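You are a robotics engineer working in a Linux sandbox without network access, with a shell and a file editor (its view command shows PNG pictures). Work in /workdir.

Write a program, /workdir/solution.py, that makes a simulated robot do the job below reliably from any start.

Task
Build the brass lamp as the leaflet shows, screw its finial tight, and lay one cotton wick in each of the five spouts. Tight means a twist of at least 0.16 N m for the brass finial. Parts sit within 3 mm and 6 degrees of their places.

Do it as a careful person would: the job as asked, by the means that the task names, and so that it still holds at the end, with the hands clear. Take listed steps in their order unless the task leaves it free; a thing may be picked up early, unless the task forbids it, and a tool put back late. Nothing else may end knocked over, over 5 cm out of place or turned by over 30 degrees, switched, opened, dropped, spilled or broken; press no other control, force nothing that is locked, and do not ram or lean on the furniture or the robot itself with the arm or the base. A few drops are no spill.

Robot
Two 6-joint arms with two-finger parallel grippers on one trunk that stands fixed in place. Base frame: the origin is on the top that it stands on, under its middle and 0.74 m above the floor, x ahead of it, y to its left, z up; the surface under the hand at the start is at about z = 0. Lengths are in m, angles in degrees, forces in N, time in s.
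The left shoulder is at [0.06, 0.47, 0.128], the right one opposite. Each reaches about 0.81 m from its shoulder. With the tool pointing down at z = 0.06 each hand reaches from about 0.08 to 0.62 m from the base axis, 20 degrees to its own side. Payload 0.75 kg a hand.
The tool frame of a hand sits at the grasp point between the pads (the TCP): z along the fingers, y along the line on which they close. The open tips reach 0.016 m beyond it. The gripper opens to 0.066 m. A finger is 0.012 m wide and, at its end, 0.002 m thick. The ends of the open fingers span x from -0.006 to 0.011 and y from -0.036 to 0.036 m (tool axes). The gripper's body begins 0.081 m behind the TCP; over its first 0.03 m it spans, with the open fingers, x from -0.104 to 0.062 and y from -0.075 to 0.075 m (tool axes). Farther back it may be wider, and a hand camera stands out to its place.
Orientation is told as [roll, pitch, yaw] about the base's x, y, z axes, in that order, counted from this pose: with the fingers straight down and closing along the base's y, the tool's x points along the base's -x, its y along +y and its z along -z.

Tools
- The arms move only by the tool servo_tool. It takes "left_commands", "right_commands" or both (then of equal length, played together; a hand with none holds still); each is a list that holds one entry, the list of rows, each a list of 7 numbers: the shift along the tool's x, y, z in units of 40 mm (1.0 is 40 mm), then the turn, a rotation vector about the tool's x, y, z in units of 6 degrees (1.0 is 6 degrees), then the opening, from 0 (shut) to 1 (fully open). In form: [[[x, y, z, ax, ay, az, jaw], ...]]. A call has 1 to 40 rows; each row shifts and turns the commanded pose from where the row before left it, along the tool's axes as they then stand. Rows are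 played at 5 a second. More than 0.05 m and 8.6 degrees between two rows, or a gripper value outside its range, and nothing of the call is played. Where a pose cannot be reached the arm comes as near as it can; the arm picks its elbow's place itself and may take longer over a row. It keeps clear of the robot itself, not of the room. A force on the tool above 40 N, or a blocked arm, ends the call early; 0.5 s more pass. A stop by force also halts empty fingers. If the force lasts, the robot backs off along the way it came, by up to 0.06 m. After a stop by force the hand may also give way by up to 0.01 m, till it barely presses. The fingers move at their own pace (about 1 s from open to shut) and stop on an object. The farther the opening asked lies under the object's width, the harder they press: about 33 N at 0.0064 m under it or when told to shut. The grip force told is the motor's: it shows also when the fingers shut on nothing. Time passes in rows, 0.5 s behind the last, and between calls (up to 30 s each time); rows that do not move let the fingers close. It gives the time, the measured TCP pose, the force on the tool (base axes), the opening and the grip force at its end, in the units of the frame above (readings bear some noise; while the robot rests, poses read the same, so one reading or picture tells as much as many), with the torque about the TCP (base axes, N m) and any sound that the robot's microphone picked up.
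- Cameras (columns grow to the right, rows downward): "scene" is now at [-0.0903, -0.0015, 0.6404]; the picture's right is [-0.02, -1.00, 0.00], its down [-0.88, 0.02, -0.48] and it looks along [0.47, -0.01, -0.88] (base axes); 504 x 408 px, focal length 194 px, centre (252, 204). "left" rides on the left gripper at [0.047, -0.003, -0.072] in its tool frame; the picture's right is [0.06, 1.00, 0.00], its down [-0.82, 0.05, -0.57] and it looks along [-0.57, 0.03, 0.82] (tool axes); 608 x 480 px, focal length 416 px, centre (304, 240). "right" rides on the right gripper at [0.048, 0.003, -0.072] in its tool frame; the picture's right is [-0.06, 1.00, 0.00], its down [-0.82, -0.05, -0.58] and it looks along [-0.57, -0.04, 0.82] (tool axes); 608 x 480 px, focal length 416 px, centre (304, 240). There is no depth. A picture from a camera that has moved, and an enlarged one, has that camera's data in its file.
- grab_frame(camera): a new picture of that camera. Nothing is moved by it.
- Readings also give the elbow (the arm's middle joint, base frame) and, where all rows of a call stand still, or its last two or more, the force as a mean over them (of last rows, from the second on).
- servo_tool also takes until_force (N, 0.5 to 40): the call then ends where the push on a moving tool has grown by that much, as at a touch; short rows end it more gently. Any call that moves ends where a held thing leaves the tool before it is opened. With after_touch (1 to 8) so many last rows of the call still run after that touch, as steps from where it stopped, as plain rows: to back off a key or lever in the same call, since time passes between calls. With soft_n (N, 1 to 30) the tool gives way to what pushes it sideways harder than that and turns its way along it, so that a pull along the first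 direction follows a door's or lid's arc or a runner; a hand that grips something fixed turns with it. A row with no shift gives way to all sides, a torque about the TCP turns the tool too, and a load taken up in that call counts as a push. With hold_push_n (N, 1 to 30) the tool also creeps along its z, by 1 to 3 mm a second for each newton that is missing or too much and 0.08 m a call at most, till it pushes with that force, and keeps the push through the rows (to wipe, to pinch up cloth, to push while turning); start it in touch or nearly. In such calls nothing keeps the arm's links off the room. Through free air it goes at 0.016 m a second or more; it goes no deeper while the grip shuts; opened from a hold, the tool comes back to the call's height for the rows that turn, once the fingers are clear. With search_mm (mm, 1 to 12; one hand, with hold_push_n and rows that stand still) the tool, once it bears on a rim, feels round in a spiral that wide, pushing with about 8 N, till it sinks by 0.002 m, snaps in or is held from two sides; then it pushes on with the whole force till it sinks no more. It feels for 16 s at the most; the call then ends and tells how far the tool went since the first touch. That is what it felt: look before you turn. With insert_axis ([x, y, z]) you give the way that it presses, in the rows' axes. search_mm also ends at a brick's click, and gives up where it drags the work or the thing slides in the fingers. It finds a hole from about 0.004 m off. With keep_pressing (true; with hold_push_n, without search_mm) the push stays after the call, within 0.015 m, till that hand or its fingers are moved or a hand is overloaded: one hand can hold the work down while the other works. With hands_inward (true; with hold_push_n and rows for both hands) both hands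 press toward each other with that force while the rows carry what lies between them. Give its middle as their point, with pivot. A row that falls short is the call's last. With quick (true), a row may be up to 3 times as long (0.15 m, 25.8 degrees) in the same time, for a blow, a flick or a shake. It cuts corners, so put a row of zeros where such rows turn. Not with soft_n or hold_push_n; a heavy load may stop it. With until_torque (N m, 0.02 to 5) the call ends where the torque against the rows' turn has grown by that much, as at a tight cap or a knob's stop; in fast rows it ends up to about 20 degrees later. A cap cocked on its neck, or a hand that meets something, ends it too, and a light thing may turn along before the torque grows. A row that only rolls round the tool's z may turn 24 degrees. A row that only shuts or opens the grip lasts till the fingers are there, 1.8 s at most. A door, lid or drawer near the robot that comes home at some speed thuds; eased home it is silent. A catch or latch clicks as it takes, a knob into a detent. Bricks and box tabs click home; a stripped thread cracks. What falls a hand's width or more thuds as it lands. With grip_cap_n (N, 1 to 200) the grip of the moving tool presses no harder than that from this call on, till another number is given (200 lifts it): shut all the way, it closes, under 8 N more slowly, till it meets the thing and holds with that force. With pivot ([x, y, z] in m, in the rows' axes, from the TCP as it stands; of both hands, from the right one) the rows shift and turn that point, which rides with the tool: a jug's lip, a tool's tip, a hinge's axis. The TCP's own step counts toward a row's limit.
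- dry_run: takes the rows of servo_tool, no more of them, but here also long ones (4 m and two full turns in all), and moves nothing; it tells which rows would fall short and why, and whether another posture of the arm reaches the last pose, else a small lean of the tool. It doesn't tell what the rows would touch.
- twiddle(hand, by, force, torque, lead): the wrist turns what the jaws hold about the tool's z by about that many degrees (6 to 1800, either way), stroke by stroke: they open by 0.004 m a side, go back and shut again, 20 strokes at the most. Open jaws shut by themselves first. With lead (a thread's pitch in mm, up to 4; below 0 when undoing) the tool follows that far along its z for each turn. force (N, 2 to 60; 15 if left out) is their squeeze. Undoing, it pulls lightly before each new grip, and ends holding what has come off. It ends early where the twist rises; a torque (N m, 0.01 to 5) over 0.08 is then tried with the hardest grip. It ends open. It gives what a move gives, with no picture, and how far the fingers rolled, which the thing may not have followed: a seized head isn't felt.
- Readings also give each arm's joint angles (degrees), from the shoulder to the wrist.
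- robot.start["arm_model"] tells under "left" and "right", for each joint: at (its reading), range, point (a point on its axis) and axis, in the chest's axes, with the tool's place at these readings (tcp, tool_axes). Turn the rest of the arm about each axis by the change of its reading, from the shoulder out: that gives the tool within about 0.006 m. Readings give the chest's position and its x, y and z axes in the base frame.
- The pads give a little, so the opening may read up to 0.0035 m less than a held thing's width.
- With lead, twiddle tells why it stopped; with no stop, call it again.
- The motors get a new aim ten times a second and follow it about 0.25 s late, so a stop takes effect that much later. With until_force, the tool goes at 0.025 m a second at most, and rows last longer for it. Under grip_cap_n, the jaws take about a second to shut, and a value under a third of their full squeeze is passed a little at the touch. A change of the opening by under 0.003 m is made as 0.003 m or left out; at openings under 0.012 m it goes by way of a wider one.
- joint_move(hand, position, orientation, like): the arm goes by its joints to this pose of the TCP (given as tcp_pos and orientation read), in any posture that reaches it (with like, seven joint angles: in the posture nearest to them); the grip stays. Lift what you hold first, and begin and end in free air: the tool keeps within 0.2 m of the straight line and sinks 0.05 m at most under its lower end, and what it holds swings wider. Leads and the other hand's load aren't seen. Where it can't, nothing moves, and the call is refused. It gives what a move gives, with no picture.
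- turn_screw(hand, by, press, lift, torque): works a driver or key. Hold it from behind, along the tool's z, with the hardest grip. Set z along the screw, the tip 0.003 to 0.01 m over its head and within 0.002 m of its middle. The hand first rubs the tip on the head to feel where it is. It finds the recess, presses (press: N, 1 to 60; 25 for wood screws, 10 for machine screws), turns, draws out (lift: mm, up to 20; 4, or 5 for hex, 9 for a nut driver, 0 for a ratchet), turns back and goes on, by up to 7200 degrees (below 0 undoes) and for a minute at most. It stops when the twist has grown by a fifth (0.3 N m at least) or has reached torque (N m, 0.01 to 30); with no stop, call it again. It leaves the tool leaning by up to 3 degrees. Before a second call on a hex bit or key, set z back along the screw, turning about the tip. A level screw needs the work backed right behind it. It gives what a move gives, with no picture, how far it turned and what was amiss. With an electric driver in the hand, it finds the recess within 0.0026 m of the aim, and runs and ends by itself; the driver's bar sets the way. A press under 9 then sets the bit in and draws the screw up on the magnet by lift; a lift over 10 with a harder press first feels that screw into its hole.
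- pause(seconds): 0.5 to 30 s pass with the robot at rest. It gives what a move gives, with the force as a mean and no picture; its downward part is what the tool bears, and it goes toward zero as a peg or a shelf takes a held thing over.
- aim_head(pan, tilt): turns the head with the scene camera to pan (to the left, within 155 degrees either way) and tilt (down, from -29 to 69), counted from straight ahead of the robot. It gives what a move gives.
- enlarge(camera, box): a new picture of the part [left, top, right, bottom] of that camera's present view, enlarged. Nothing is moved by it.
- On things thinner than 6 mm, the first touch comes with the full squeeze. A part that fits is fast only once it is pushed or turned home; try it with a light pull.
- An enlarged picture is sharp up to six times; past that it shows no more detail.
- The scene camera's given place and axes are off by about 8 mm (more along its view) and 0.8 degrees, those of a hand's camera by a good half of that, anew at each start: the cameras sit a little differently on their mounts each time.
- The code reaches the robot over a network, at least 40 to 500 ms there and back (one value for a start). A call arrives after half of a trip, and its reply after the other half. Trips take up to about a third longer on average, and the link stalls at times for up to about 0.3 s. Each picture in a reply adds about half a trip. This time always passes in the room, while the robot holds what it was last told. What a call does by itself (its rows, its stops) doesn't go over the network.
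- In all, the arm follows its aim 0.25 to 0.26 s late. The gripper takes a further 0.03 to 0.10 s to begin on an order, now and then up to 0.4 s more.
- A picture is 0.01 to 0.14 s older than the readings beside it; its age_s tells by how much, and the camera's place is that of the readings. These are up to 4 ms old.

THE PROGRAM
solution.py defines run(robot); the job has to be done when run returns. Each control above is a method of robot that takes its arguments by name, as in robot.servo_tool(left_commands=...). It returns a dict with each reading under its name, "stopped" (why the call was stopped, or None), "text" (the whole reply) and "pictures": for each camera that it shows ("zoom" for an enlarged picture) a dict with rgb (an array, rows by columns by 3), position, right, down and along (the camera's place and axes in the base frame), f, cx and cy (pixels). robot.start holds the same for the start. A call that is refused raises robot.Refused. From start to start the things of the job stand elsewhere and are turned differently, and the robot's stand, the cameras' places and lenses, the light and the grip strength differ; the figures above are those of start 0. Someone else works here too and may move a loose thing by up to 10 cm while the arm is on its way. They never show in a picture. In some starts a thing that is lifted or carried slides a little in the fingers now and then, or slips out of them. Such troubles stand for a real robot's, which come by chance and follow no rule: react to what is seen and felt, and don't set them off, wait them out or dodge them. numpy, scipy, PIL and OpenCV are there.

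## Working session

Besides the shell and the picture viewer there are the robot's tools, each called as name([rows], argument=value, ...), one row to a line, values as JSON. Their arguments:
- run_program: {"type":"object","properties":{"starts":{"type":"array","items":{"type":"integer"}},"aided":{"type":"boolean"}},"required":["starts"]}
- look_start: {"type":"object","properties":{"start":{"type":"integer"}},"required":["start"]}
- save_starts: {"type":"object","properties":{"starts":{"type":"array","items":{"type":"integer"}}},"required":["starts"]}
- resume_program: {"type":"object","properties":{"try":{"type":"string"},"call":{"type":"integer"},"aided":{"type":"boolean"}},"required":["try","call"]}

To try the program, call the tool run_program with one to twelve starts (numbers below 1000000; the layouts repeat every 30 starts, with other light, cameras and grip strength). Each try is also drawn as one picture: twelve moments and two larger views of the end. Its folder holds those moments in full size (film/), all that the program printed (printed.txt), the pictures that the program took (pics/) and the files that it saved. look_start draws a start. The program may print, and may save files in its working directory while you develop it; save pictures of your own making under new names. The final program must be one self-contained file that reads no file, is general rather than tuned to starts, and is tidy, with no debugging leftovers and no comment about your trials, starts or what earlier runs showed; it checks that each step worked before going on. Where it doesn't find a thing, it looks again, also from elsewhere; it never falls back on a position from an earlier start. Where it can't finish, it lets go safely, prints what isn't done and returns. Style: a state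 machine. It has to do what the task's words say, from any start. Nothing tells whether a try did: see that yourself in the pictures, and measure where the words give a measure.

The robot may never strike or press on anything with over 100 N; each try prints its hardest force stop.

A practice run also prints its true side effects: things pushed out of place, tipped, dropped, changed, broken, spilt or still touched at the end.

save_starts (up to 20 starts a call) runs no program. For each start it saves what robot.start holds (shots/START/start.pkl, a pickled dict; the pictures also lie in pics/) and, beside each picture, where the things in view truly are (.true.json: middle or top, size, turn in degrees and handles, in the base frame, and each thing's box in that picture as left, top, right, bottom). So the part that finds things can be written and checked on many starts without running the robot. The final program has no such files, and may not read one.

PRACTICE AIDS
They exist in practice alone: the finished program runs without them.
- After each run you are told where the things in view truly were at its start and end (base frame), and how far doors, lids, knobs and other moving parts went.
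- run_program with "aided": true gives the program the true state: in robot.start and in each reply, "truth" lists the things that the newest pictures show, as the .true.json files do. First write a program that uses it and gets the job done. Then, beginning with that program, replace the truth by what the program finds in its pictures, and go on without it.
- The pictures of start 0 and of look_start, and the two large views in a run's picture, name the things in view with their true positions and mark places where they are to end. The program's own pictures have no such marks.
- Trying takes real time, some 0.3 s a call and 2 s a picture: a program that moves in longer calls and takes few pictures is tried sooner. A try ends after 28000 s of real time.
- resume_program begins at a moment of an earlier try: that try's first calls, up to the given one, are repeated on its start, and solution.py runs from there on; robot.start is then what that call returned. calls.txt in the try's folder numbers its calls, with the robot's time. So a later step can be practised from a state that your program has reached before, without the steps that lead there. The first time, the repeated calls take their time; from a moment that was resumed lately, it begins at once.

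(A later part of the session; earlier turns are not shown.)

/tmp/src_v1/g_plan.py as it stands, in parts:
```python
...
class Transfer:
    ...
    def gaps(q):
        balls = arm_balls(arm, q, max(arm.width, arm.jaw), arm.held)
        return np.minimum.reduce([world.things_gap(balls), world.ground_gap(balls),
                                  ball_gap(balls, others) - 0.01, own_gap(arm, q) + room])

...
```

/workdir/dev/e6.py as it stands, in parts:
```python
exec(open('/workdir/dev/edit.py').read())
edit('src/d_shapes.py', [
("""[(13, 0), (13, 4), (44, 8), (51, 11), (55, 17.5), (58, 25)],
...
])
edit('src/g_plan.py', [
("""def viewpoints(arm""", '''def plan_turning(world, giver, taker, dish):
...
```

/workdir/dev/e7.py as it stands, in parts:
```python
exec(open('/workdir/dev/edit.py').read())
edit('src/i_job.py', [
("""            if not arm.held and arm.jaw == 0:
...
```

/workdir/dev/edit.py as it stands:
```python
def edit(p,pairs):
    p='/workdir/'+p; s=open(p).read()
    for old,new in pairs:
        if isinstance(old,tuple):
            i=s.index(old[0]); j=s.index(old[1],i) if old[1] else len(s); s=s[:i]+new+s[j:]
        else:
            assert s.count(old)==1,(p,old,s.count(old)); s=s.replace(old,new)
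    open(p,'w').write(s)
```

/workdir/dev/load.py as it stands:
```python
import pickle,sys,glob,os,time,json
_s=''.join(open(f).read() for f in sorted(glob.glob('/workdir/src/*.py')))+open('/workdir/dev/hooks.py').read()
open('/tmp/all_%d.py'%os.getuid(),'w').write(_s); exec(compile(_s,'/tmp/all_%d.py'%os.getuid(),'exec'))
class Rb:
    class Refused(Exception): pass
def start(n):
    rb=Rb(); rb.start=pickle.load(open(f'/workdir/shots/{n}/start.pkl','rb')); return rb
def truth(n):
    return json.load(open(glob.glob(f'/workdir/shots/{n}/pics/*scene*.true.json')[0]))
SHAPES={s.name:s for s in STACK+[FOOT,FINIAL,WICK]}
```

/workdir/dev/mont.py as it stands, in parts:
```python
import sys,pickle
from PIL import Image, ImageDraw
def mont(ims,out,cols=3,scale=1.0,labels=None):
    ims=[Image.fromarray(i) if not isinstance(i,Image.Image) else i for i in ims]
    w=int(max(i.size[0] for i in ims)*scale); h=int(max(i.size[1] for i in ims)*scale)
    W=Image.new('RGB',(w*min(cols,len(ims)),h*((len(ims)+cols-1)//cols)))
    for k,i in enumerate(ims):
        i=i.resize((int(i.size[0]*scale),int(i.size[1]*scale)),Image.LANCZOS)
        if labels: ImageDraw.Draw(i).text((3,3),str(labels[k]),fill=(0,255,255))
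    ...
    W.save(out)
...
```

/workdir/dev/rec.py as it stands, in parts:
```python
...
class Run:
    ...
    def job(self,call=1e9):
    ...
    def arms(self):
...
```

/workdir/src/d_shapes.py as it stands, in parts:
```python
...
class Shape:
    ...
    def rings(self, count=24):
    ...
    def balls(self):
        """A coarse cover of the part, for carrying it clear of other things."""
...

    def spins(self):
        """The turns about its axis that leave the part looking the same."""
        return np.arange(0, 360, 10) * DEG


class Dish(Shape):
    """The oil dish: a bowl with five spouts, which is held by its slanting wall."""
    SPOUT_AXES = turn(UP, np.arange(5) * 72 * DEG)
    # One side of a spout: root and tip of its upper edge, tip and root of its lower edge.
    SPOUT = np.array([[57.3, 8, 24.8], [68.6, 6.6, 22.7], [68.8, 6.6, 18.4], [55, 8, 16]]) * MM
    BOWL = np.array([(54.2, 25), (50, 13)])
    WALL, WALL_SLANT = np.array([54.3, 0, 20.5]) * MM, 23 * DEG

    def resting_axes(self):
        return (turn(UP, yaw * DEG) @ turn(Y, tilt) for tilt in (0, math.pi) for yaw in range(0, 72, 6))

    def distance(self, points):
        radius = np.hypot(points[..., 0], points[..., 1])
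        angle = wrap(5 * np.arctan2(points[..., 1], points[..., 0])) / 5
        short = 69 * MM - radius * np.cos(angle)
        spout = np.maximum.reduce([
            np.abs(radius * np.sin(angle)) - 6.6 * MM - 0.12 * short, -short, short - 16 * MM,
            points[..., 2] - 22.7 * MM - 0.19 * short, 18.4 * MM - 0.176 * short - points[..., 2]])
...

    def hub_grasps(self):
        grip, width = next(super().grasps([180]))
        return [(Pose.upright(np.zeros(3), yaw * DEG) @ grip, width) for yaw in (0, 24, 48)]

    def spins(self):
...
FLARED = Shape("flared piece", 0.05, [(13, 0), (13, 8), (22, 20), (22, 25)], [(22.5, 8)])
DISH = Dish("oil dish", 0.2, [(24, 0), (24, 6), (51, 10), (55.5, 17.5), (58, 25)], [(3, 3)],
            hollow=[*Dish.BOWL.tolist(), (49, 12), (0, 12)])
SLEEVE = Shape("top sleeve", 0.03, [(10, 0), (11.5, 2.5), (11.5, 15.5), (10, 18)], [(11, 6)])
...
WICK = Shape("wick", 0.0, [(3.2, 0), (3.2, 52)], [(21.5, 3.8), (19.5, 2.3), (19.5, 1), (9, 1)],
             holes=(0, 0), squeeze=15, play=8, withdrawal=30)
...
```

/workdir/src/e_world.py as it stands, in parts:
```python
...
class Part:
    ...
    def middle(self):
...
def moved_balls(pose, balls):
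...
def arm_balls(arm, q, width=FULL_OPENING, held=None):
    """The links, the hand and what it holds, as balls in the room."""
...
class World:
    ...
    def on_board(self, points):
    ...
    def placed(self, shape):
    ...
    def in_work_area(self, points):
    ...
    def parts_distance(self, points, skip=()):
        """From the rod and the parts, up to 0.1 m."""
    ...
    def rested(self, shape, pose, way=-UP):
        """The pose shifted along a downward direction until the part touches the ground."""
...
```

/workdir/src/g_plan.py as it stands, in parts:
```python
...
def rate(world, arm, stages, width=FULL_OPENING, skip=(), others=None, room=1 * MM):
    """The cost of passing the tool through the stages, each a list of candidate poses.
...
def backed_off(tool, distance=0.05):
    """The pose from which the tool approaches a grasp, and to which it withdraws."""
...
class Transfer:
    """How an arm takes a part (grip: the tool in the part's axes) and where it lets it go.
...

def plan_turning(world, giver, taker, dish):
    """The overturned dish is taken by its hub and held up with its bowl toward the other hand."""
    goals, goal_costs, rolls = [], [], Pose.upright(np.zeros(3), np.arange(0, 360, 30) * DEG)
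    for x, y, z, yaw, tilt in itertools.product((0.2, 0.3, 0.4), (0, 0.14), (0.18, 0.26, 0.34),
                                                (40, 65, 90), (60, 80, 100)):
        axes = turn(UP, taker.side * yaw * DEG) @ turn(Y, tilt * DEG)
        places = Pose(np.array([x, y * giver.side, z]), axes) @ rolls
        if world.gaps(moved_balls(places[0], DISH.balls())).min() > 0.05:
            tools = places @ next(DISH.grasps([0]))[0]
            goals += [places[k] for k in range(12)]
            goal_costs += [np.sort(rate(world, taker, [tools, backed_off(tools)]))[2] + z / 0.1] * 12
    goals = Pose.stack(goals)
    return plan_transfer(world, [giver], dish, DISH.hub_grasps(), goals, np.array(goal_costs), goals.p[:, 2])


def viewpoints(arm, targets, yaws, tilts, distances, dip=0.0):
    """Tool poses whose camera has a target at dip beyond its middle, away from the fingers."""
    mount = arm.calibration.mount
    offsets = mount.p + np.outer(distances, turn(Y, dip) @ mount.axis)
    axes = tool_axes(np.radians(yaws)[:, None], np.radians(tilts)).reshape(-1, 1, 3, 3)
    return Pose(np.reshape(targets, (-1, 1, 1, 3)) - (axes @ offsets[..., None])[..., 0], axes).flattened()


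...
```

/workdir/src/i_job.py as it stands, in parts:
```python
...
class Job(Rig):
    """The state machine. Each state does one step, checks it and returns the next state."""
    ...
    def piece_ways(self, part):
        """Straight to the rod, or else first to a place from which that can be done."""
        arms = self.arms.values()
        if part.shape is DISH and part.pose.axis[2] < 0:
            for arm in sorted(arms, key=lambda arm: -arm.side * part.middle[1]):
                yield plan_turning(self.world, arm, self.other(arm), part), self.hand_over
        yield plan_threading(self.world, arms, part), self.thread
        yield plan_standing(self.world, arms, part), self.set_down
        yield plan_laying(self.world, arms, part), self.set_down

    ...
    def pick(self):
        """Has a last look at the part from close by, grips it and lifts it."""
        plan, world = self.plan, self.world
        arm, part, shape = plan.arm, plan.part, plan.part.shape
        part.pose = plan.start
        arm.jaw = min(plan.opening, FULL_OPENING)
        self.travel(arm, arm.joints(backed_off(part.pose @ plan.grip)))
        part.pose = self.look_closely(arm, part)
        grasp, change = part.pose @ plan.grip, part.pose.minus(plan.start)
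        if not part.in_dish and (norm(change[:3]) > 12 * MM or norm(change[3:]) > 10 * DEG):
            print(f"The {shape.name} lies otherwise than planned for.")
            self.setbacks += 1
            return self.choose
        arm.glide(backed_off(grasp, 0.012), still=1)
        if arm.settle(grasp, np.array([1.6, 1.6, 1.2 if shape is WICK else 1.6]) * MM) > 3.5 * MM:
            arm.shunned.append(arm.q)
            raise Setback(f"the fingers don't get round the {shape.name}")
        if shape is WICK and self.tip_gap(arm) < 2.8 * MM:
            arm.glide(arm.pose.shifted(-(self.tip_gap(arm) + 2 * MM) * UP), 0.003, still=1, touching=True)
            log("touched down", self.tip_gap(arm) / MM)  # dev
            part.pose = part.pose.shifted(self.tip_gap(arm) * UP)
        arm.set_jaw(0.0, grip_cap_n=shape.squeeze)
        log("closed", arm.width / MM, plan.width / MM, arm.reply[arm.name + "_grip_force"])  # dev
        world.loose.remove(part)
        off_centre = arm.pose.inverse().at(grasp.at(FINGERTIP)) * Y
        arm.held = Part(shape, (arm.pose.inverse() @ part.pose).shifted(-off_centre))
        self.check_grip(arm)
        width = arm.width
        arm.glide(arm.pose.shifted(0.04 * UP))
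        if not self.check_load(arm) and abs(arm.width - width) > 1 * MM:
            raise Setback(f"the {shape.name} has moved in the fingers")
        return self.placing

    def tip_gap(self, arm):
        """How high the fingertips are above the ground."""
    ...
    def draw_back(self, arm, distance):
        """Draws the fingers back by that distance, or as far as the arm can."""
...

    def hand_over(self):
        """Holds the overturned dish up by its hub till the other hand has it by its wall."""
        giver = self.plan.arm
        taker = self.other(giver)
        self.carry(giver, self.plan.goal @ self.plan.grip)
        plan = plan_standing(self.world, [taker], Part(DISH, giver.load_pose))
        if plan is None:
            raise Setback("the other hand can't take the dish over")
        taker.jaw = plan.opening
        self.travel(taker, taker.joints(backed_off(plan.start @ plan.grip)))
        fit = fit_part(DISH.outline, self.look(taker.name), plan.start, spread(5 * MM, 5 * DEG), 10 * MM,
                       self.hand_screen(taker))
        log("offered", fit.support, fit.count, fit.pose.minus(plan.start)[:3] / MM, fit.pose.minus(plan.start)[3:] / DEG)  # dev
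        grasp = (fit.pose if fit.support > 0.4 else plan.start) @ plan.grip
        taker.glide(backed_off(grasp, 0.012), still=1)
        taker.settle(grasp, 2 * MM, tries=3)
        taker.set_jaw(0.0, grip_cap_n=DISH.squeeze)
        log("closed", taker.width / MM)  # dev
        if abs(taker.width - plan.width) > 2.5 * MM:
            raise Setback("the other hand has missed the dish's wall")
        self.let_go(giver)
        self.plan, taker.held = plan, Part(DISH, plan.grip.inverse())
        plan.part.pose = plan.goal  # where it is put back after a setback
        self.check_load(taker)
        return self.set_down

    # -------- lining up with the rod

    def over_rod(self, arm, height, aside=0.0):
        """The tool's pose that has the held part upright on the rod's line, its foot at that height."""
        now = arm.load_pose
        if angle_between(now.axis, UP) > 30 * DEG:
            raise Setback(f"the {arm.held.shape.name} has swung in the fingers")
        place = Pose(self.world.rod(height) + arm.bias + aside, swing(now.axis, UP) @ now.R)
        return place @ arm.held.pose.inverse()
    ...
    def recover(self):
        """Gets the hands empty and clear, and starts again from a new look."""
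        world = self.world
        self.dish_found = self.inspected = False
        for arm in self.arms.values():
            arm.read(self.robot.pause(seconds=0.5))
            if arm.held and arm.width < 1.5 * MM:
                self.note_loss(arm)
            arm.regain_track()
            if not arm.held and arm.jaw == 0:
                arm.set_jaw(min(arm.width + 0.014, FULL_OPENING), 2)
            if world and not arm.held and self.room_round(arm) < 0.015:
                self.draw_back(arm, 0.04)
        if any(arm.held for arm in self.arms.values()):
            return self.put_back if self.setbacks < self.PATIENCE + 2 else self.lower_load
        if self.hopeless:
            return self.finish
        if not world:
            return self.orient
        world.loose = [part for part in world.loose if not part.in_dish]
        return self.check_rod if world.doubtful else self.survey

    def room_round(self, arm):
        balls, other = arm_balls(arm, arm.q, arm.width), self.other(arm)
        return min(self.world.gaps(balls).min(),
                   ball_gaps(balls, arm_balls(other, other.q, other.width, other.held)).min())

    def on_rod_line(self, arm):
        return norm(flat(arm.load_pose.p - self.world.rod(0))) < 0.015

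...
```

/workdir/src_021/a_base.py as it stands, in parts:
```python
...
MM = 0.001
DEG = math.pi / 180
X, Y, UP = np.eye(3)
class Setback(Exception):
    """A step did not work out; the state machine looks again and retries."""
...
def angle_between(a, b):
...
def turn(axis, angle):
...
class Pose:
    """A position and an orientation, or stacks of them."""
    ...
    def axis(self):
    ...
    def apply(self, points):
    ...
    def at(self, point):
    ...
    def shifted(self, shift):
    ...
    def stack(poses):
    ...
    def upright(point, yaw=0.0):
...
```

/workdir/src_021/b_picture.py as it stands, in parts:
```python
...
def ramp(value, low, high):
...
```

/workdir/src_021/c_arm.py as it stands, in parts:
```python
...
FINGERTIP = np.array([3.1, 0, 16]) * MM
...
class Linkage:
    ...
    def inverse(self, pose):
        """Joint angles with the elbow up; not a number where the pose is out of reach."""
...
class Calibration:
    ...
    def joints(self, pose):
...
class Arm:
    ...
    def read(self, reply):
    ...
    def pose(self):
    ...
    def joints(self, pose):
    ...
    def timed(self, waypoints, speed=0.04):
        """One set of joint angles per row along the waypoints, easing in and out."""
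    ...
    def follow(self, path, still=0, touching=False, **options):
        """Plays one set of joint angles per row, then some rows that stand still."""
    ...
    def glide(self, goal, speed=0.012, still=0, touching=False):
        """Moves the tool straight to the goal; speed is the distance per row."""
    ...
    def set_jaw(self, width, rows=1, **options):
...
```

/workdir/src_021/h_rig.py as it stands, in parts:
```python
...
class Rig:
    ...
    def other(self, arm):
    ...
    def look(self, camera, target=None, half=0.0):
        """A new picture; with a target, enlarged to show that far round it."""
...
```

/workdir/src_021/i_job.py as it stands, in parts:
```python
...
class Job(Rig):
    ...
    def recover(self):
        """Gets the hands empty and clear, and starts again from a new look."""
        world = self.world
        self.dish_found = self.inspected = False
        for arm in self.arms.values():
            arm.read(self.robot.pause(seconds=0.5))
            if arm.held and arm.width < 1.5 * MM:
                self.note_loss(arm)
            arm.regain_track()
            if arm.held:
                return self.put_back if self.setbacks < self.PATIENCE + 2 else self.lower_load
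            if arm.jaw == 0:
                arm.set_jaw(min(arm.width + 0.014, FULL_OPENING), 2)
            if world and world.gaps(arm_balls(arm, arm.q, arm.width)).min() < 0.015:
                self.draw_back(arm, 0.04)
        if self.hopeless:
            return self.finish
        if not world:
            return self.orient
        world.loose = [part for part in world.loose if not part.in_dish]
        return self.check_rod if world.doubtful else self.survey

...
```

resume_program(try="016_start7", call=231)

```text
start 7: the program ran to its end; ended at 521 s after 17 calls; force stops 0; side effects: none; picture: runs/025_start7/film.png
truly, at the start (base frame, m): brass lamp foot middle [0.377, 0.078, 0.12], turned 90.0 degrees; brass bell piece middle [0.411, 0.333, 0.028], turned -175.0 degrees; brass large collar middle [0.262, 0.218, 0.018], turned 90.0 degrees; brass vase piece middle [0.437, 0.25, 0.035], turned 69.0 degrees; brass small collar middle [0.301, 0.317, 0.018], turned 102.0 degrees; brass stem bead middle [0.352, 0.303, 0.022], turned 90.0 degrees; brass flared piece middle [0.368, 0.204, 0.025], turned -73.0 degrees; brass top sleeve middle [0.179, 0.192, 0.009], turned 99.0 degrees; brass oil dish middle [0.405, -0.106, 0.025], turned -80.0 degrees; cotton wick middle [0.267, -0.062, 0.023], turned 0.0 degrees; cotton wick middle [0.267, -0.097, 0.023], turned 0.0 degrees; cotton wick middle [0.267, -0.132, 0.023], turned 0.0 degrees; cotton wick middle [0.267, -0.167, 0.023], turned 0.0 degrees; brass finial middle [0.252, 0.006, 0.024], turned 93.0 degrees; red work board middle [0.352, 0.078, 0.01], turned -90.0 degrees; brass lamp leaflet middle [0.62, 0.14, 0.133], turned -91.0 degrees
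truly, at the end (base frame, m): brass lamp foot middle [0.376, 0.078, 0.12], turned 90.0 degrees; brass bell piece middle [0.377, 0.077, 0.06], turned 161.0 degrees; brass large collar middle [0.376, 0.078, 0.082], turned 66.0 degrees; brass vase piece middle [0.377, 0.078, 0.11], turned 25.0 degrees; brass small collar middle [0.377, 0.078, 0.138], turned 52.0 degrees; brass stem bead middle [0.377, 0.078, 0.153], turned 71.0 degrees; brass flared piece middle [0.376, 0.079, 0.176], turned -84.0 degrees; brass top sleeve middle [0.179, 0.192, 0.009], turned 99.0 degrees; brass oil dish middle [0.336, -0.047, 0.031], turned -17.0 degrees; cotton wick middle [0.267, -0.027, 0.023], turned 0.0 degrees; cotton wick middle [0.267, -0.097, 0.023], turned 0.0 degrees; cotton wick middle [0.267, -0.132, 0.023], turned 0.0 degrees; cotton wick middle [0.267, -0.167, 0.023], turned 0.0 degrees; red work board middle [0.352, 0.078, 0.01], turned -90.0 degrees; brass lamp leaflet middle [0.62, 0.14, 0.133], turned -91.0 degrees; laundry tub middle [0.633, -0.342, 0.035], turned -90.0 degrees
[236   476] foot again 0.69 62 [-0.84 -0.45 -0.09]
[236   476]    foot [384.02  56.79  28.  ] 0.00 0.00
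[236   476]    oil dish [340.8  -70.13  31.14] 172.67 0.96
[236   476]    top sleeve [185.59 170.73   8.82] 0.06 1.00
[236   476]    finial [259.55 -15.02  23.79] 90.28 0.98
[236   476]    wick [275.48 -47.75  23.2 ] 90.00 0.00
[236   476]    wick [ 275.64 -118.38   23.2 ] 90.00 0.00
[236   476]    wick [274.26 -89.16  23.2 ] 90.00 0.00
[236   476]    wick [ 276.02 -153.69   23.2 ] 90.00 0.00
[236   476]    wick [ 276.08 -189.08   23.2 ] 90.00 0.00
[236   476] plan oil dish hand_over right 5.05 tilt 180.00 goal [-184.02  -56.79   -8.  ] [  52.   35.   70.   12.   79. -120.] [  91.   12.  117. -103.   58.  -53.]
[238   490] close look 1.01 [-0.14 -2.23  0.83] [0.81 0.23 0.18]
[242   514]      settle [-1.36  0.14  0.4 ]
[242   514] at [-1.4   0.17  5.78] 65.50 [-5.9, -7.9, -1.4]
[244   516] pressed [-0.98 -0.57  8.51] 65.50 [-2.4, -0.9, 7.0]
[245   518] closed [-0.27 -0.46  8.21] 48.90 [0.0, 0.0, 9.9]
[248   521]    TEXT servo_tool ['stopped in row 4 (right hand): the held thing left the tool; the commanded pose is now the measured one']
the right arm was stopped: stopped in row 4 (right hand): the held thing left the tool; the commanded pose is now the measured one
[248   521] STATE end
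```

```bash
cd /workdir; python dev/rec.py 025_start7 243,246,247,238 2 1.4
```

```text
(no output)
```

View /workdir/pics/a.png

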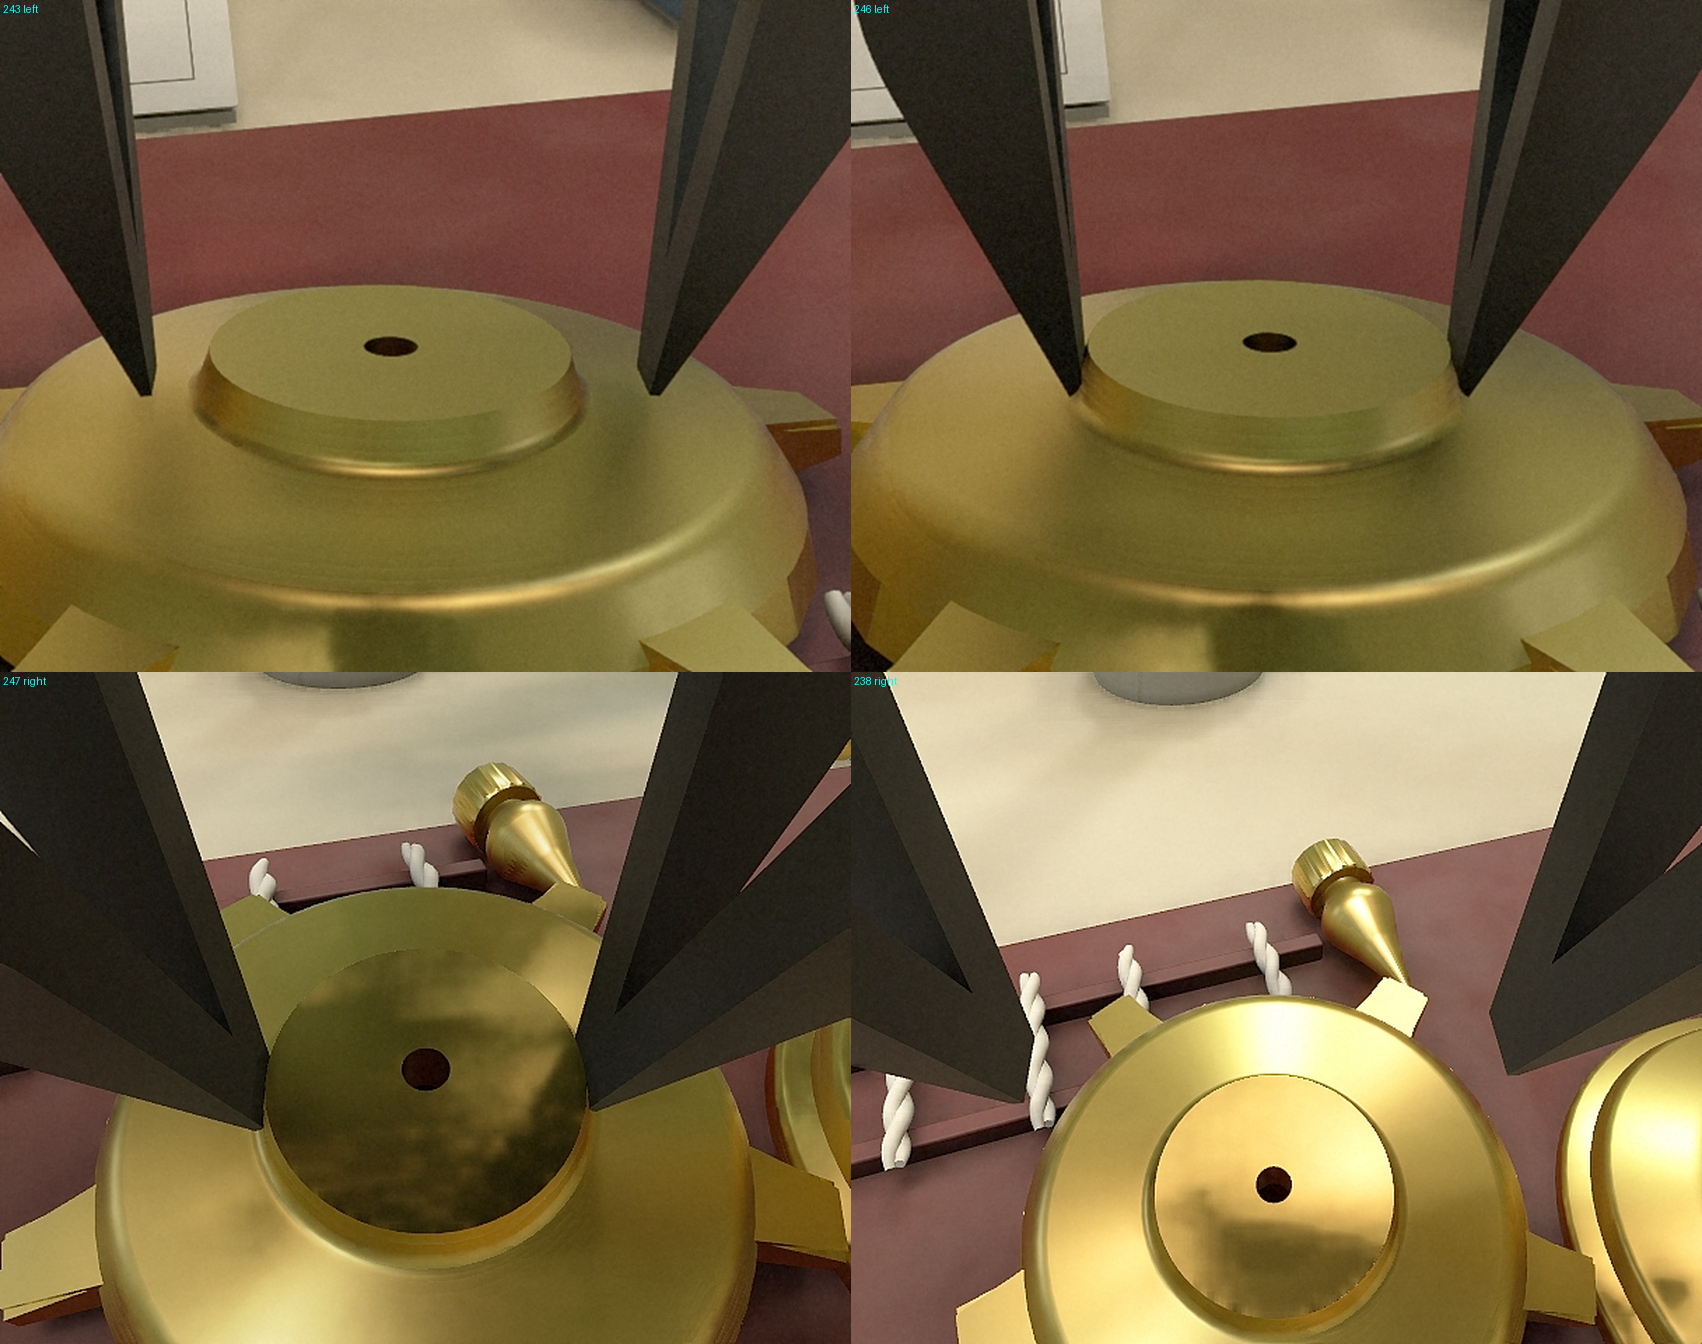

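```bash
cd /workdir && cat > dev/e8.py <<'EOF'
exec(open('/workdir/dev/edit.py').read())
edit('src/d_shapes.py', [
("""[(24, 0), (24, 6), (51, 10), (55.5, 17.5), (58, 25)], [(3, 3)],
""", """[(23.8, 0), (25.7, 6), (51, 10), (55.5, 17.5), (58, 25)],
"""),
(("    def hub_grasps(self):", "    def spins(self):\n        return np.arange(5)"), ""),
("""    WALL, WALL_SLANT = np.array([54.3, 0, 20.5]) * MM, 23 * DEG
""", """    WALL, WALL_SLANT = np.array([54.3, 0, 20.5]) * MM, 23 * DEG
    # To roll it over: where a spout is held, its width there, and the edge that stays on the ground.
    HINGE, HINGE_WIDTH, EDGE = np.array([64, 0, 20]) * MM, 15 * MM, np.array([-59, 0, 23]) * MM
"""),
])
edit('src/g_plan.py', [
(("def plan_turning(", "def viewpoints(arm"), '''def rolled(pose, angles):
    """The poses of an overturned dish that rolls over the edge across from its first spout."""
    return pose @ Pose(DISH.EDGE, turn(Y, angles)) @ Pose(-DISH.EDGE, np.eye(3))


def rolling_tools(pose, grip, count):
    """The tool's poses for rolling the dish past its balance; the spout turns between the fingers."""
    shares, lean = np.linspace(0, 1, count), angle_between(grip.axis, UP)
    axes = pose.R @ turn(Y, 2 * lean * shares) @ grip.R
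    return Pose(rolled(pose, 140 * DEG * shares).at(DISH.HINGE) - axes @ grip.inverse().at(DISH.HINGE), axes)


def plan_rolling(world, arms, dish):
    """Finds the spout by which an overturned dish is best rolled upright, on to free ground."""
    plans = []
    for spin, lean, yaw in itertools.product(DISH.spins(), (0, 15, 30, 45), (0, math.pi)):
        start, axes = dish.pose @ Pose.upright(np.zeros(3), spin), turn(Y, -lean * DEG) @ turn(UP, yaw)
        grip = Pose(DISH.HINGE - axes @ (FINGERTIP - (3.5 - lean / 20) * MM * UP), axes)
        way, tools = rolled(start, np.radians([60, 90, 120, 150, 180])), rolling_tools(start, grip, 6)
        room = world.gaps(moved_balls(way, DISH.balls()), [dish])[1:].min()
        stages = [Pose.stack([tool]) for tool in (backed_off(tools[0]), *(tools[k] for k in range(6)))]
        for arm in arms if world.in_work_area(way.p[-1]) else ():
            cost = rate(world, arm, stages, DISH.HINGE_WIDTH + 12 * MM, [dish])[0]
            cost += 20 * ramp(room, 0.01, -0.05) - lean / 30
            plans.append(Transfer(cost, arm, dish, start, grip, DISH.HINGE_WIDTH + 12 * MM, DISH.HINGE_WIDTH,
                                  way[-1]))
    return min((plan for plan in plans if plan.cost < np.inf), key=lambda plan: plan.cost, default=None)


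'''),
])
edit('src/i_job.py', [
("""            for arm in sorted(arms, key=lambda arm: -arm.side * part.middle[1]):
                yield plan_turning(self.world, arm, self.other(arm), part), self.hand_over
""", """            yield plan_rolling(self.world, arms, part), self.roll_over
"""),
(("    def hand_over(self):", "    # -------- lining up with the rod"), '''    def roll_over(self):
        """Rolls the overturned dish over its far edge by the gripped spout, and lets it sink upright."""
        plan, arm = self.plan, self.plan.arm
        self.detours += 1
        arm.held = None  # its weight stays on the ground, and it is let go at any setback
        arm.follow(arm.timed(arm.joints(rolling_tools(plan.part.pose, plan.grip, 20)[1:]), 0.012), touching=True)
        self.look(arm.name)  # dev
        arm.set_jaw(plan.opening, 4)
        self.draw_back(arm, 0.05)
        if self.detours > 3:
            raise Setback("the dish doesn't stay upright")
        return self.survey

'''),
("""        arm.set_jaw(0.0, grip_cap_n=shape.squeeze)
""", """        rolling = self.placing == self.roll_over
        arm.set_jaw(0.0, grip_cap_n=15 if rolling else shape.squeeze)
"""),
("""        width = arm.width
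        arm.glide(arm.pose.shifted(0.04 * UP))
""", """        return self.placing if rolling else self.lift

    def lift(self):
        arm = self.plan.arm
        width = arm.width
        arm.glide(arm.pose.shifted(0.04 * UP))
"""),
("""raise Setback(f"the {shape.name} has moved in the fingers")""", """raise Setback(f"the {arm.held.shape.name} has moved in the fingers")"""),
("from close by, grips it and lifts it.", "from close by and grips it."),
("        if shape is WICK and self.tip_gap(arm) < 2.8 * MM:", "        if (shape is WICK or rolling) and self.tip_gap(arm) < 2.8 * MM:"),
("""        rolling = self.placing == self.roll_over
        arm.set_jaw""", """        arm.set_jaw"""),
("""        part.pose = plan.start
        arm.jaw""", """        part.pose, rolling = plan.start, self.placing == self.roll_over
        arm.jaw"""),
(("    def room_round(self, arm):", "    def on_rod_line"), ""),
("self.room_round(arm) < 0.015", "world.gaps(arm_balls(arm, arm.q, arm.width)).min() < 0.015"),
])
EOF
python dev/e8.py
cat > dev/t81.py <<'EOF'
exec(open('/workdir/dev/rec.py').read().split("if __name__")[0])
r=Run('025_start7'); job=r.job(236); world=job.world
dish=[p for p in world.loose if p.shape is DISH][0]
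t0=time.time(); plan=plan_rolling(world,job.arms.values(),dish); print(time.time()-t0)
g=plan.arm; print(g.name,plan.cost,dish.pose.p,plan.goal.p,plan.goal.axis,angle_between(plan.grip.axis,UP)/DEG)
T=rolling_tools(plan.start,plan.grip,8); print(T.at(FINGERTIP)/MM,T.axis,np.degrees(g.joints(T)),sep='\n')
rng=np.random.default_rng(0); n=0
for k in range(30):
    while True:
        spot=world.board.at([rng.uniform(-0.12,0.1),rng.uniform(-0.26,0.1),0.05]); pose=world.rested(DISH,Pose(spot,turn(UP,rng.uniform(0,6))@turn(Y,math.pi)))
        if world.parts_distance(pose.apply(DISH.rings().reshape(-1,3)),[dish]).min()>0.008: break
    dish.pose=pose; plan=plan_rolling(world,job.arms.values(),dish)
    print(world.on_board(pose.p)[:2],plan and (plan.arm.name,round(plan.cost,1),round(angle_between(plan.grip.axis,UP)/DEG),world.on_board(plan.goal.p)[:2]))
EOF
python dev/t81.py
```

```text
Traceback (most recent call last):
  File "/workdir/dev/t81.py", line 2, in <module>
    r=Run('025_start7'); job=r.job(236); world=job.world
                             ~~~~~^^^^^
  File "<string>", line 18, in job
IndexError: list index out of range
```

```bash
cd /workdir && sed -i "s/r=Run('025_start7')/r=Run('024_start7')/" dev/t81.py && python dev/t81.py
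```

```text
0.40052032470703125
right 0.20735257383754113 [ 0.34 -0.07  0.04] [ 0.41 -0.16 -0.01] [ 0.12 -0.03  0.99] 14.999999999999995
[[ 298.64  -21.9    27.75]
 [ 309.12  -29.4    68.4 ]
 [ 327.84  -47.2   102.27]
 [ 352.53  -73.14  125.28]
 [ 380.2  -104.06  134.63]
 [ 407.49 -136.22  129.23]
 [ 431.1  -165.73  109.71]
 [ 448.15 -189.     78.43]]
[[ 0.05 -0.17 -0.98]
 [-0.   -0.11 -0.99]
 [-0.05 -0.05 -1.  ]
 [-0.1   0.   -1.  ]
 [-0.15  0.06 -0.99]
 [-0.19  0.11 -0.97]
 [-0.24  0.17 -0.96]
 [-0.29  0.23 -0.93]]
[[  64.27   45.52   53.83   -1.28   90.05  -69.62]
 [  61.38   41.56   52.95    2.32   92.94  -72.88]
 [  57.08   37.62   53.47    5.99   94.87  -77.09]
 [  51.56   34.22   55.19    9.79   95.72  -82.29]
 [  45.25   31.9    57.79   13.67   95.51  -88.35]
 [  38.75   31.06   60.88   17.51   94.3   -94.97]
 [  32.77   31.82   64.14   21.23   92.17 -101.69]
 [  27.89   34.07   67.34   24.87   89.27 -108.11]]
[ 0.02 -0.16] ('right', np.float64(3.4), 0, array([ 0.08, -0.26]))
[-0.12  0.03] ('left', np.float64(7.3), 15, array([-0.13,  0.15]))
[ 0.07 -0.25] None
[ 0.01 -0.14] ('right', np.float64(9.5), 0, array([-0.07, -0.05]))
[ 0.08 -0.18] ('right', np.float64(12.3), 0, array([ 0.11, -0.29]))
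[ 0.06 -0.18] None
[ 0.01 -0.15] ('right', np.float64(0.1), 15, array([ 0.07, -0.25]))
[ 0.09 -0.22] None
[-0.09  0.09] ('left', np.float64(-0.8), 30, array([-0.09,  0.21]))
[-0.11  0.  ] ('left', np.float64(5.6), 0, array([-0.21, -0.06]))
[-0.11  0.04] ('left', np.float64(4.0), 15, array([-0.11,  0.16]))
[ 0.08 -0.18] None
[ 0.09 -0.13] None
[ 0.02 -0.16] ('right', np.float64(5.9), 0, array([-0.03, -0.26]))
[ 0.09 -0.21] None
[ 0.1  -0.15] None
[ 0.07 -0.17] ('right', np.float64(1.7), 0, array([ 0.06, -0.29]))
[ 0.01 -0.19] ('right', np.float64(4.4), 0, array([-0.03, -0.3 ]))
[ 0.01 -0.26] ('right', np.float64(-0.4), 15, array([-0.  , -0.38]))
[ 0.04 -0.23] ('right', np.float64(-0.4), 15, array([ 0.06, -0.34]))
[ 0.03 -0.15] ('right', np.float64(9.1), 0, array([-0.02, -0.25]))
[-0.08  0.09] ('left', np.float64(-1.3), 45, array([-0.02,  0.19]))
[ 0.03 -0.15] ('right', np.float64(0.5), 0, array([ 0.02, -0.27]))
[ 0.01 -0.23] ('right', np.float64(-0.4), 15, array([ 0.02, -0.34]))
[ 0.03 -0.14] ('right', np.float64(11.5), 0, array([-0.05, -0.05]))
[ 0.09 -0.19] None
[ 0.08 -0.14] None
[ 0.01 -0.19] ('right', np.float64(0.4), 0, array([-0.01, -0.31]))
[ 0.04 -0.23] ('right', np.float64(-0.2), 15, array([ 0.03, -0.35]))
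[ 0.04 -0.23] ('right', np.float64(4.1), 30, array([ 0.08, -0.34]))
```

```bash
cd /workdir && cat > dev/e9.py <<'EOF'
exec(open('/workdir/dev/edit.py').read())
edit('src/g_plan.py', [
("""    shares, lean = np.linspace(0, 1, count), angle_between(grip.axis, UP)
    axes = pose.R @ turn(Y, 2 * lean * shares) @ grip.R
""", """    shares = np.linspace(0, 1, count)
    axes = pose.R @ turn(Y, 30 * DEG * shares) @ grip.R
"""),
("(0, 15, 30, 45), (0, math.pi)):", "range(-30, 46, 15), (0, math.pi)):"),
("(3.5 - lean / 20)", "(3.5 - abs(lean) / 20)"),
("cost += 20 * ramp(room, 0.01, -0.05) - lean / 30", "cost += 20 * ramp(room, 0.01, -0.05) + abs(lean - 15) / 30"),
])
EOF
python dev/e9.py; python dev/t81.py | tail -32 | grep -c None; python dev/t81.py | head -3; cat > dev/stop_at_sleeve.py <<'EOF'
_choose=Job.choose
def choose(self):
    if self.world.placed(DISH): return None
    return _choose(self)
Job.choose=choose
EOF
python dev/build.py dev/stop_at_sleeve.py 016_start7@231@survey
```

```text
5
0.4422330856323242
right 0.7073525738375414 [ 0.34 -0.07  0.04] [ 0.41 -0.16 -0.01] [ 0.12 -0.03  0.99] 14.999999999999995
[[ 298.64  -21.9    27.75]
resume /workdir/runs/016_start7 231 survey
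2915 lines
```

resume_program(try="016_start7", call=231)

```text
start 7: the program ran to its end; ended at 609 s after 66 calls; force stops 0; side effects: none; picture: runs/026_start7/film.png
truly, at the start (base frame, m): brass lamp foot middle [0.377, 0.078, 0.12], turned 90.0 degrees; brass bell piece middle [0.411, 0.333, 0.028], turned -175.0 degrees; brass large collar middle [0.262, 0.218, 0.018], turned 90.0 degrees; brass vase piece middle [0.437, 0.25, 0.035], turned 69.0 degrees; brass small collar middle [0.301, 0.317, 0.018], turned 102.0 degrees; brass stem bead middle [0.352, 0.303, 0.022], turned 90.0 degrees; brass flared piece middle [0.368, 0.204, 0.025], turned -73.0 degrees; brass top sleeve middle [0.179, 0.192, 0.009], turned 99.0 degrees; brass oil dish middle [0.405, -0.106, 0.025], turned -80.0 degrees; cotton wick middle [0.267, -0.062, 0.023], turned 0.0 degrees; cotton wick middle [0.267, -0.097, 0.023], turned 0.0 degrees; cotton wick middle [0.267, -0.132, 0.023], turned 0.0 degrees; cotton wick middle [0.267, -0.167, 0.023], turned 0.0 degrees; brass finial middle [0.252, 0.006, 0.024], turned 93.0 degrees; red work board middle [0.352, 0.078, 0.01], turned -90.0 degrees; brass lamp leaflet middle [0.62, 0.14, 0.133], turned -91.0 degrees
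truly, at the end (base frame, m): brass lamp foot middle [0.376, 0.078, 0.12], turned 90.0 degrees; brass top sleeve middle [0.179, 0.192, 0.009], turned 99.0 degrees; brass oil dish middle [0.371, 0.076, 0.201], turned -164.0 degrees; cotton wick middle [0.235, -0.08, 0.021], turned -9.0 degrees; cotton wick middle [0.267, -0.132, 0.023], turned 0.0 degrees; cotton wick middle [0.267, -0.167, 0.023], turned 0.0 degrees; red work board middle [0.352, 0.078, 0.01], turned -90.0 degrees; brass lamp leaflet middle [0.62, 0.14, 0.133], turned -91.0 degrees
ll_over
[261   533]    TEXT servo_tool ['stopped in row 18 (right hand): the held thing left the tool; the commanded pose is now the measured one']
Setback: the right arm was stopped: stopped in row 18 (right hand): the held thing left the tool; the commanded pose is now the measured one
[261   533] STATE recover
[265   539] STATE survey
[270   546] foot again 0.71 62 [ 0.02 -0.06 -0.1 ]
[270   546]    foot [384.01  56.84  28.  ] 0.00 0.00
[270   546]    oil dish [264.03 -59.07  33.23] 13.78 0.90
[270   546]    top sleeve [185.57 170.74   8.82] 0.07 1.00
[270   546]    finial [258.38  -5.44  23.63] 90.54 0.67
[270   546]    wick [ 276.02 -153.65   23.2 ] 90.00 0.00
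[270   546]    wick [ 276.17 -189.04   23.2 ] 90.00 0.00
[270   546] STATE calibrate_arms
[270   546] STATE choose
[270   546] plan oil dish thread right 1.90 tilt 37.14 goal [0. 0. 1.] [ 72.  11. 113. -24.  47. 122.] [51. 25. 63. 13. 57. 22.]
[270   546] STATE pick
[272   559] close look 1.01 [-0.27 -0.83  0.32] [0.39 0.15 0.16]
[274   564]      settle [ 0.41 -0.19 -0.15]
[275   565] closed 3.90 4.00 32.70
[275   565] STATE lift
[277   566] in hand 0.75 0.75 67 [-2.03  2.13  0.87] [-1.89 -1.32  1.4 ] 3.90
[277   566] STATE thread
[279   573] in hand 0.76 0.71 67 [ 0.28 -0.21 -0.33] [ 0.44  0.06 -0.19] 3.90
[280   575]      settle [ 1.09 -0.18 -1.22]
[282   578]   sight left sup 0.69 n 143 rod -0.90 0.274 miss -1.02 (model -0.69) lean -0.2 (-0.2) dz 1.0 [-0.75 -0.66]
[284   585]   sight left sup 0.64 n 124 rod 0.60 0.276 miss -0.14 (model 0.46) lean -0.2 (-0.0) dz 0.1 [ 0.38 -0.93]
[284   585] aligned [ 0.71 -2.04 -0.73] (array([ 0.97, -0.23, -0.  ]), 0.0003046589272751675) lean [0.03 0.24]
[285   587]      settle [-1.02  0.47 -2.7 ]
[286   588]      settle [ 0.07 -0.81 -1.32]
[287   590]      settle [ 0.47 -0.33  1.75]
[288   592]   down to -6.5 [-0.82 -0.51  5.07] [11.3, 12.9, 3.5]
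[289   596]   wiggled [-1.34  0.07 -6.74] from -1.4
[290   596] in hand 0.74 0.74 68 [-0.21 -0.15 -0.07] [ 0.16 -0.17  0.29] 3.90
[291   598]   down to -17.5 [ 0.19 -0.    4.54] [9.8, 12.3, 2.0]
[292   601]   wiggled [ -0.79   0.59 -19.63] from -13.0
[293   603]   down to -29.0 [-0.05  0.02  2.5 ] [4.4, 4.9, -3.2]
[294   605]   down to -39.3 [-0.74  0.08 -0.54] [7.3, 9.9, 0.6]
[297   609] seated 0.86 75 [-0.53 -0.31 -0.49]
[297   609] STATE choose
Not done: the top sleeve isn't on the lamp; the finial isn't on the lamp; the finial wasn't felt to be tight; 5 of the spouts have no wick in place.
[297   609] STATE end
```

```bash
cd /workdir; head -48 runs/026_start7/printed.txt | grep -v "wick\|sleeve\|finial\|foot" | cut -c1-170; python dev/rec.py 026_start7
```

```text
[231     0] STATE survey
[236   476]    oil dish [340.83 -70.14  31.02] 172.78 0.97
[236   476] STATE calibrate_arms
[236   476] STATE choose
[236   476] plan oil dish roll_over right 0.69 tilt 165.00 goal [  28.88 -215.23 -202.33] [ 64.  45.  54.  -1.  90. -70.] [ 30.  98.  43. 171. 140. -96.]
[236   476] STATE pick
[238   485] close look 0.88 [-1.02 -2.11  0.48] [-0.05 -0.03  0.37]
[240   489]      settle [ 0.68 -0.72 -1.34]
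[241   491]      settle [ 0.56 -0.19  0.44]
[242   493] closed 14.30 15.00 12.60
[242   493] STATE roll_over
[243   496]    TEXT servo_tool ['stopped in row 8 (right hand): the held thing left the tool; the commanded pose is now the measured one']
Setback: the right arm was stopped: stopped in row 8 (right hand): the held thing left the tool; the commanded pose is now the measured one
[243   496] STATE recover
[248   503] STATE survey
[253   509]    oil dish [363.   -75.48  24.44] 179.76 1.00
[253   509] STATE calibrate_arms
[253   509] STATE choose
[253   509] plan oil dish roll_over right 10.97 tilt 180.00 goal [-137.93 -116.51 -196.97] [  47.   44.   59.    5.   79. -129.] [  73.   92.   55. -174.  150.  -87.]
[253   509] STATE pick
[255   518] close look 0.66 [-0.21 -2.23 -0.57] [0.18 0.16 0.44]
[257   524]      settle [-0.01 -0.12 -1.99]
[258   525]      settle [ 0.26 -0.08  1.28]
[259   526] touched down -0.97
[260   528] closed 14.80 15.00 12.70
[260   528] STATE roll_over
[261   533]    TEXT servo_tool ['stopped in row 18 (right hand): the held thing left the tool; the commanded pose is now the measured one']
Setback: the right arm was stopped: stopped in row 18 (right hand): the held thing left the tool; the commanded pose is now the measured one
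[261   533] STATE recover
[265   539] STATE survey
[234, 235, 236, 238, 251, 252, 253, 255, 268, 269, 270, 272, 277, 279, 282, 284, 290, 297]
```

View /workdir/runs/026_start7/film.png

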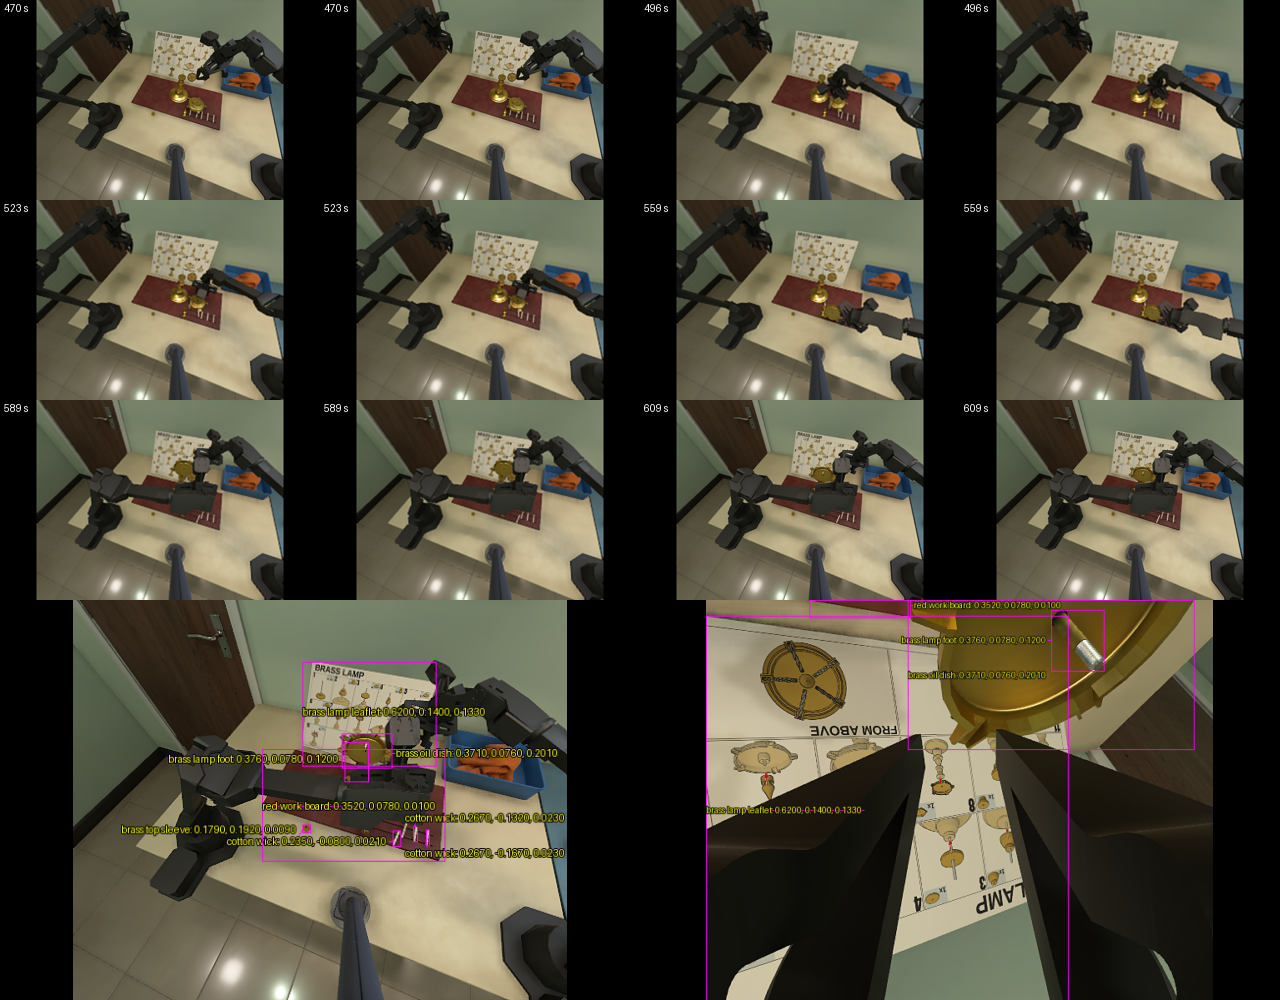

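```bash
cd /workdir && cat > dev/e10.py <<'EOF'
exec(open('/workdir/dev/edit.py').read())
edit('src/g_plan.py', [
(("def rolling_tools(", "def viewpoints(arm"), '''def rolling_tools(pose, grip, count):
    """The tool's poses for rolling the dish past its balance, pressed lightly on its edge.

    The hand turns with the dish at first; later the spout turns between the fingers.
    """
    angles = np.linspace(0, 140 * DEG, count)
    hinges = rolled(pose, angles).apply(DISH.HINGE - np.outer(np.sin(angles) ** 2, 4 * MM * X)[:, None])
    axes = pose.R @ turn(Y, 40 * DEG * np.tanh(angles / (40 * DEG))) @ grip.R
    return Pose(hinges[:, 0] - axes @ grip.inverse().at(DISH.HINGE), axes)


def plan_rolling(world, arms, dish):
    """Finds the spout by which an overturned dish is best rolled upright, on to free ground."""
    plans, opening = [], DISH.HINGE_WIDTH + 12 * MM
    for spin, lean, yaw, depth in itertools.product(DISH.spins(), range(-30, 46, 15), (0, math.pi), (7, 3.5)):
        start, axes = dish.pose @ Pose.upright(np.zeros(3), spin), turn(Y, -lean * DEG) @ turn(UP, yaw)
        grip = Pose(DISH.HINGE - axes @ (FINGERTIP - (depth - abs(lean) / 20) * MM * UP), axes)
        way, tools = rolled(start, np.radians([60, 90, 120, 150, 180])), rolling_tools(start, grip, 6)
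        room = world.gaps(moved_balls(way, DISH.balls()), [dish])[1:].min()
        stages = [Pose.stack([tool]) for tool in (backed_off(tools[0]), *(tools[k] for k in range(6)))]
        for arm in arms if world.in_work_area(way.p[-1]) else ():
            cost = rate(world, arm, stages, opening, [dish])[0] + 20 * ramp(room, 0.01, -0.05)
            plans.append(Transfer(cost + abs(lean) / 30 - depth / 2, arm, dish, start, grip, opening,
                                  DISH.HINGE_WIDTH, way[-1]))
    return min((plan for plan in plans if plan.cost < np.inf), key=lambda plan: plan.cost, default=None)


'''),
])
edit('src/i_job.py', [("grip_cap_n=15 if rolling", "grip_cap_n=22 if rolling")])
EOF
python dev/e10.py; python dev/t81.py > /tmp/o; grep -c None /tmp/o; head -28 /tmp/o; cat > dev/stop_at_sleeve.py <<'EOF'
_choose=Job.choose
def choose(self):
    if any(p.shape is DISH and p.pose.axis[2]>0 for p in self.world.loose) or self.setbacks>2: return None
    return _choose(self)
Job.choose=choose
EOF
python dev/build.py dev/stop_at_sleeve.py 016_start7@231@survey
```

```text
5
1.3021876811981201
right -0.4677770295426884 [ 0.34 -0.07  0.04] [ 0.41 -0.16 -0.01] [ 0.12 -0.03  0.99] 14.999999999999995
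[[ 298.64  -21.9    27.75]
 [ 308.94  -29.21   68.23]
 [ 327.87  -47.34  101.28]
 [ 352.5   -73.37  122.84]
 [ 379.55 -103.71  131.1 ]
 [ 406.08 -134.97  125.82]
 [ 429.42 -164.03  107.55]
 [ 446.94 -187.67   77.72]]
[[ 0.05 -0.17 -0.98]
 [-0.16  0.08 -0.98]
 [-0.29  0.23 -0.93]
 [-0.35  0.3  -0.89]
 [-0.37  0.33 -0.87]
 [-0.38  0.34 -0.86]
 [-0.38  0.35 -0.86]
 [-0.38  0.35 -0.86]]
[[  64.27   45.52   53.83   -1.28   90.05  -69.62]
 [  56.04   36.96   61.66   15.5    84.6   -79.34]
 [  48.51   32.82   64.86   27.13   85.27  -87.81]
 [  42.27   31.25   65.15   32.56   88.63  -93.42]
 [  36.8    31.15   64.61   34.46   91.85  -97.96]
 [  31.87   32.08   64.43   34.76   93.73 -102.56]
 [  27.65   33.83   65.12   34.38   93.77 -107.4 ]
 [  24.42   36.23   66.81   33.82   91.8  -112.17]]
[ 0.02 -0.16] ('right', np.float64(2.9), 15, array([ 0.08, -0.26]))
[-0.12  0.03] ('left', np.float64(0.2), 15, array([-0.23,  0.05]))
resume /workdir/runs/016_start7 231 survey
2918 lines
```

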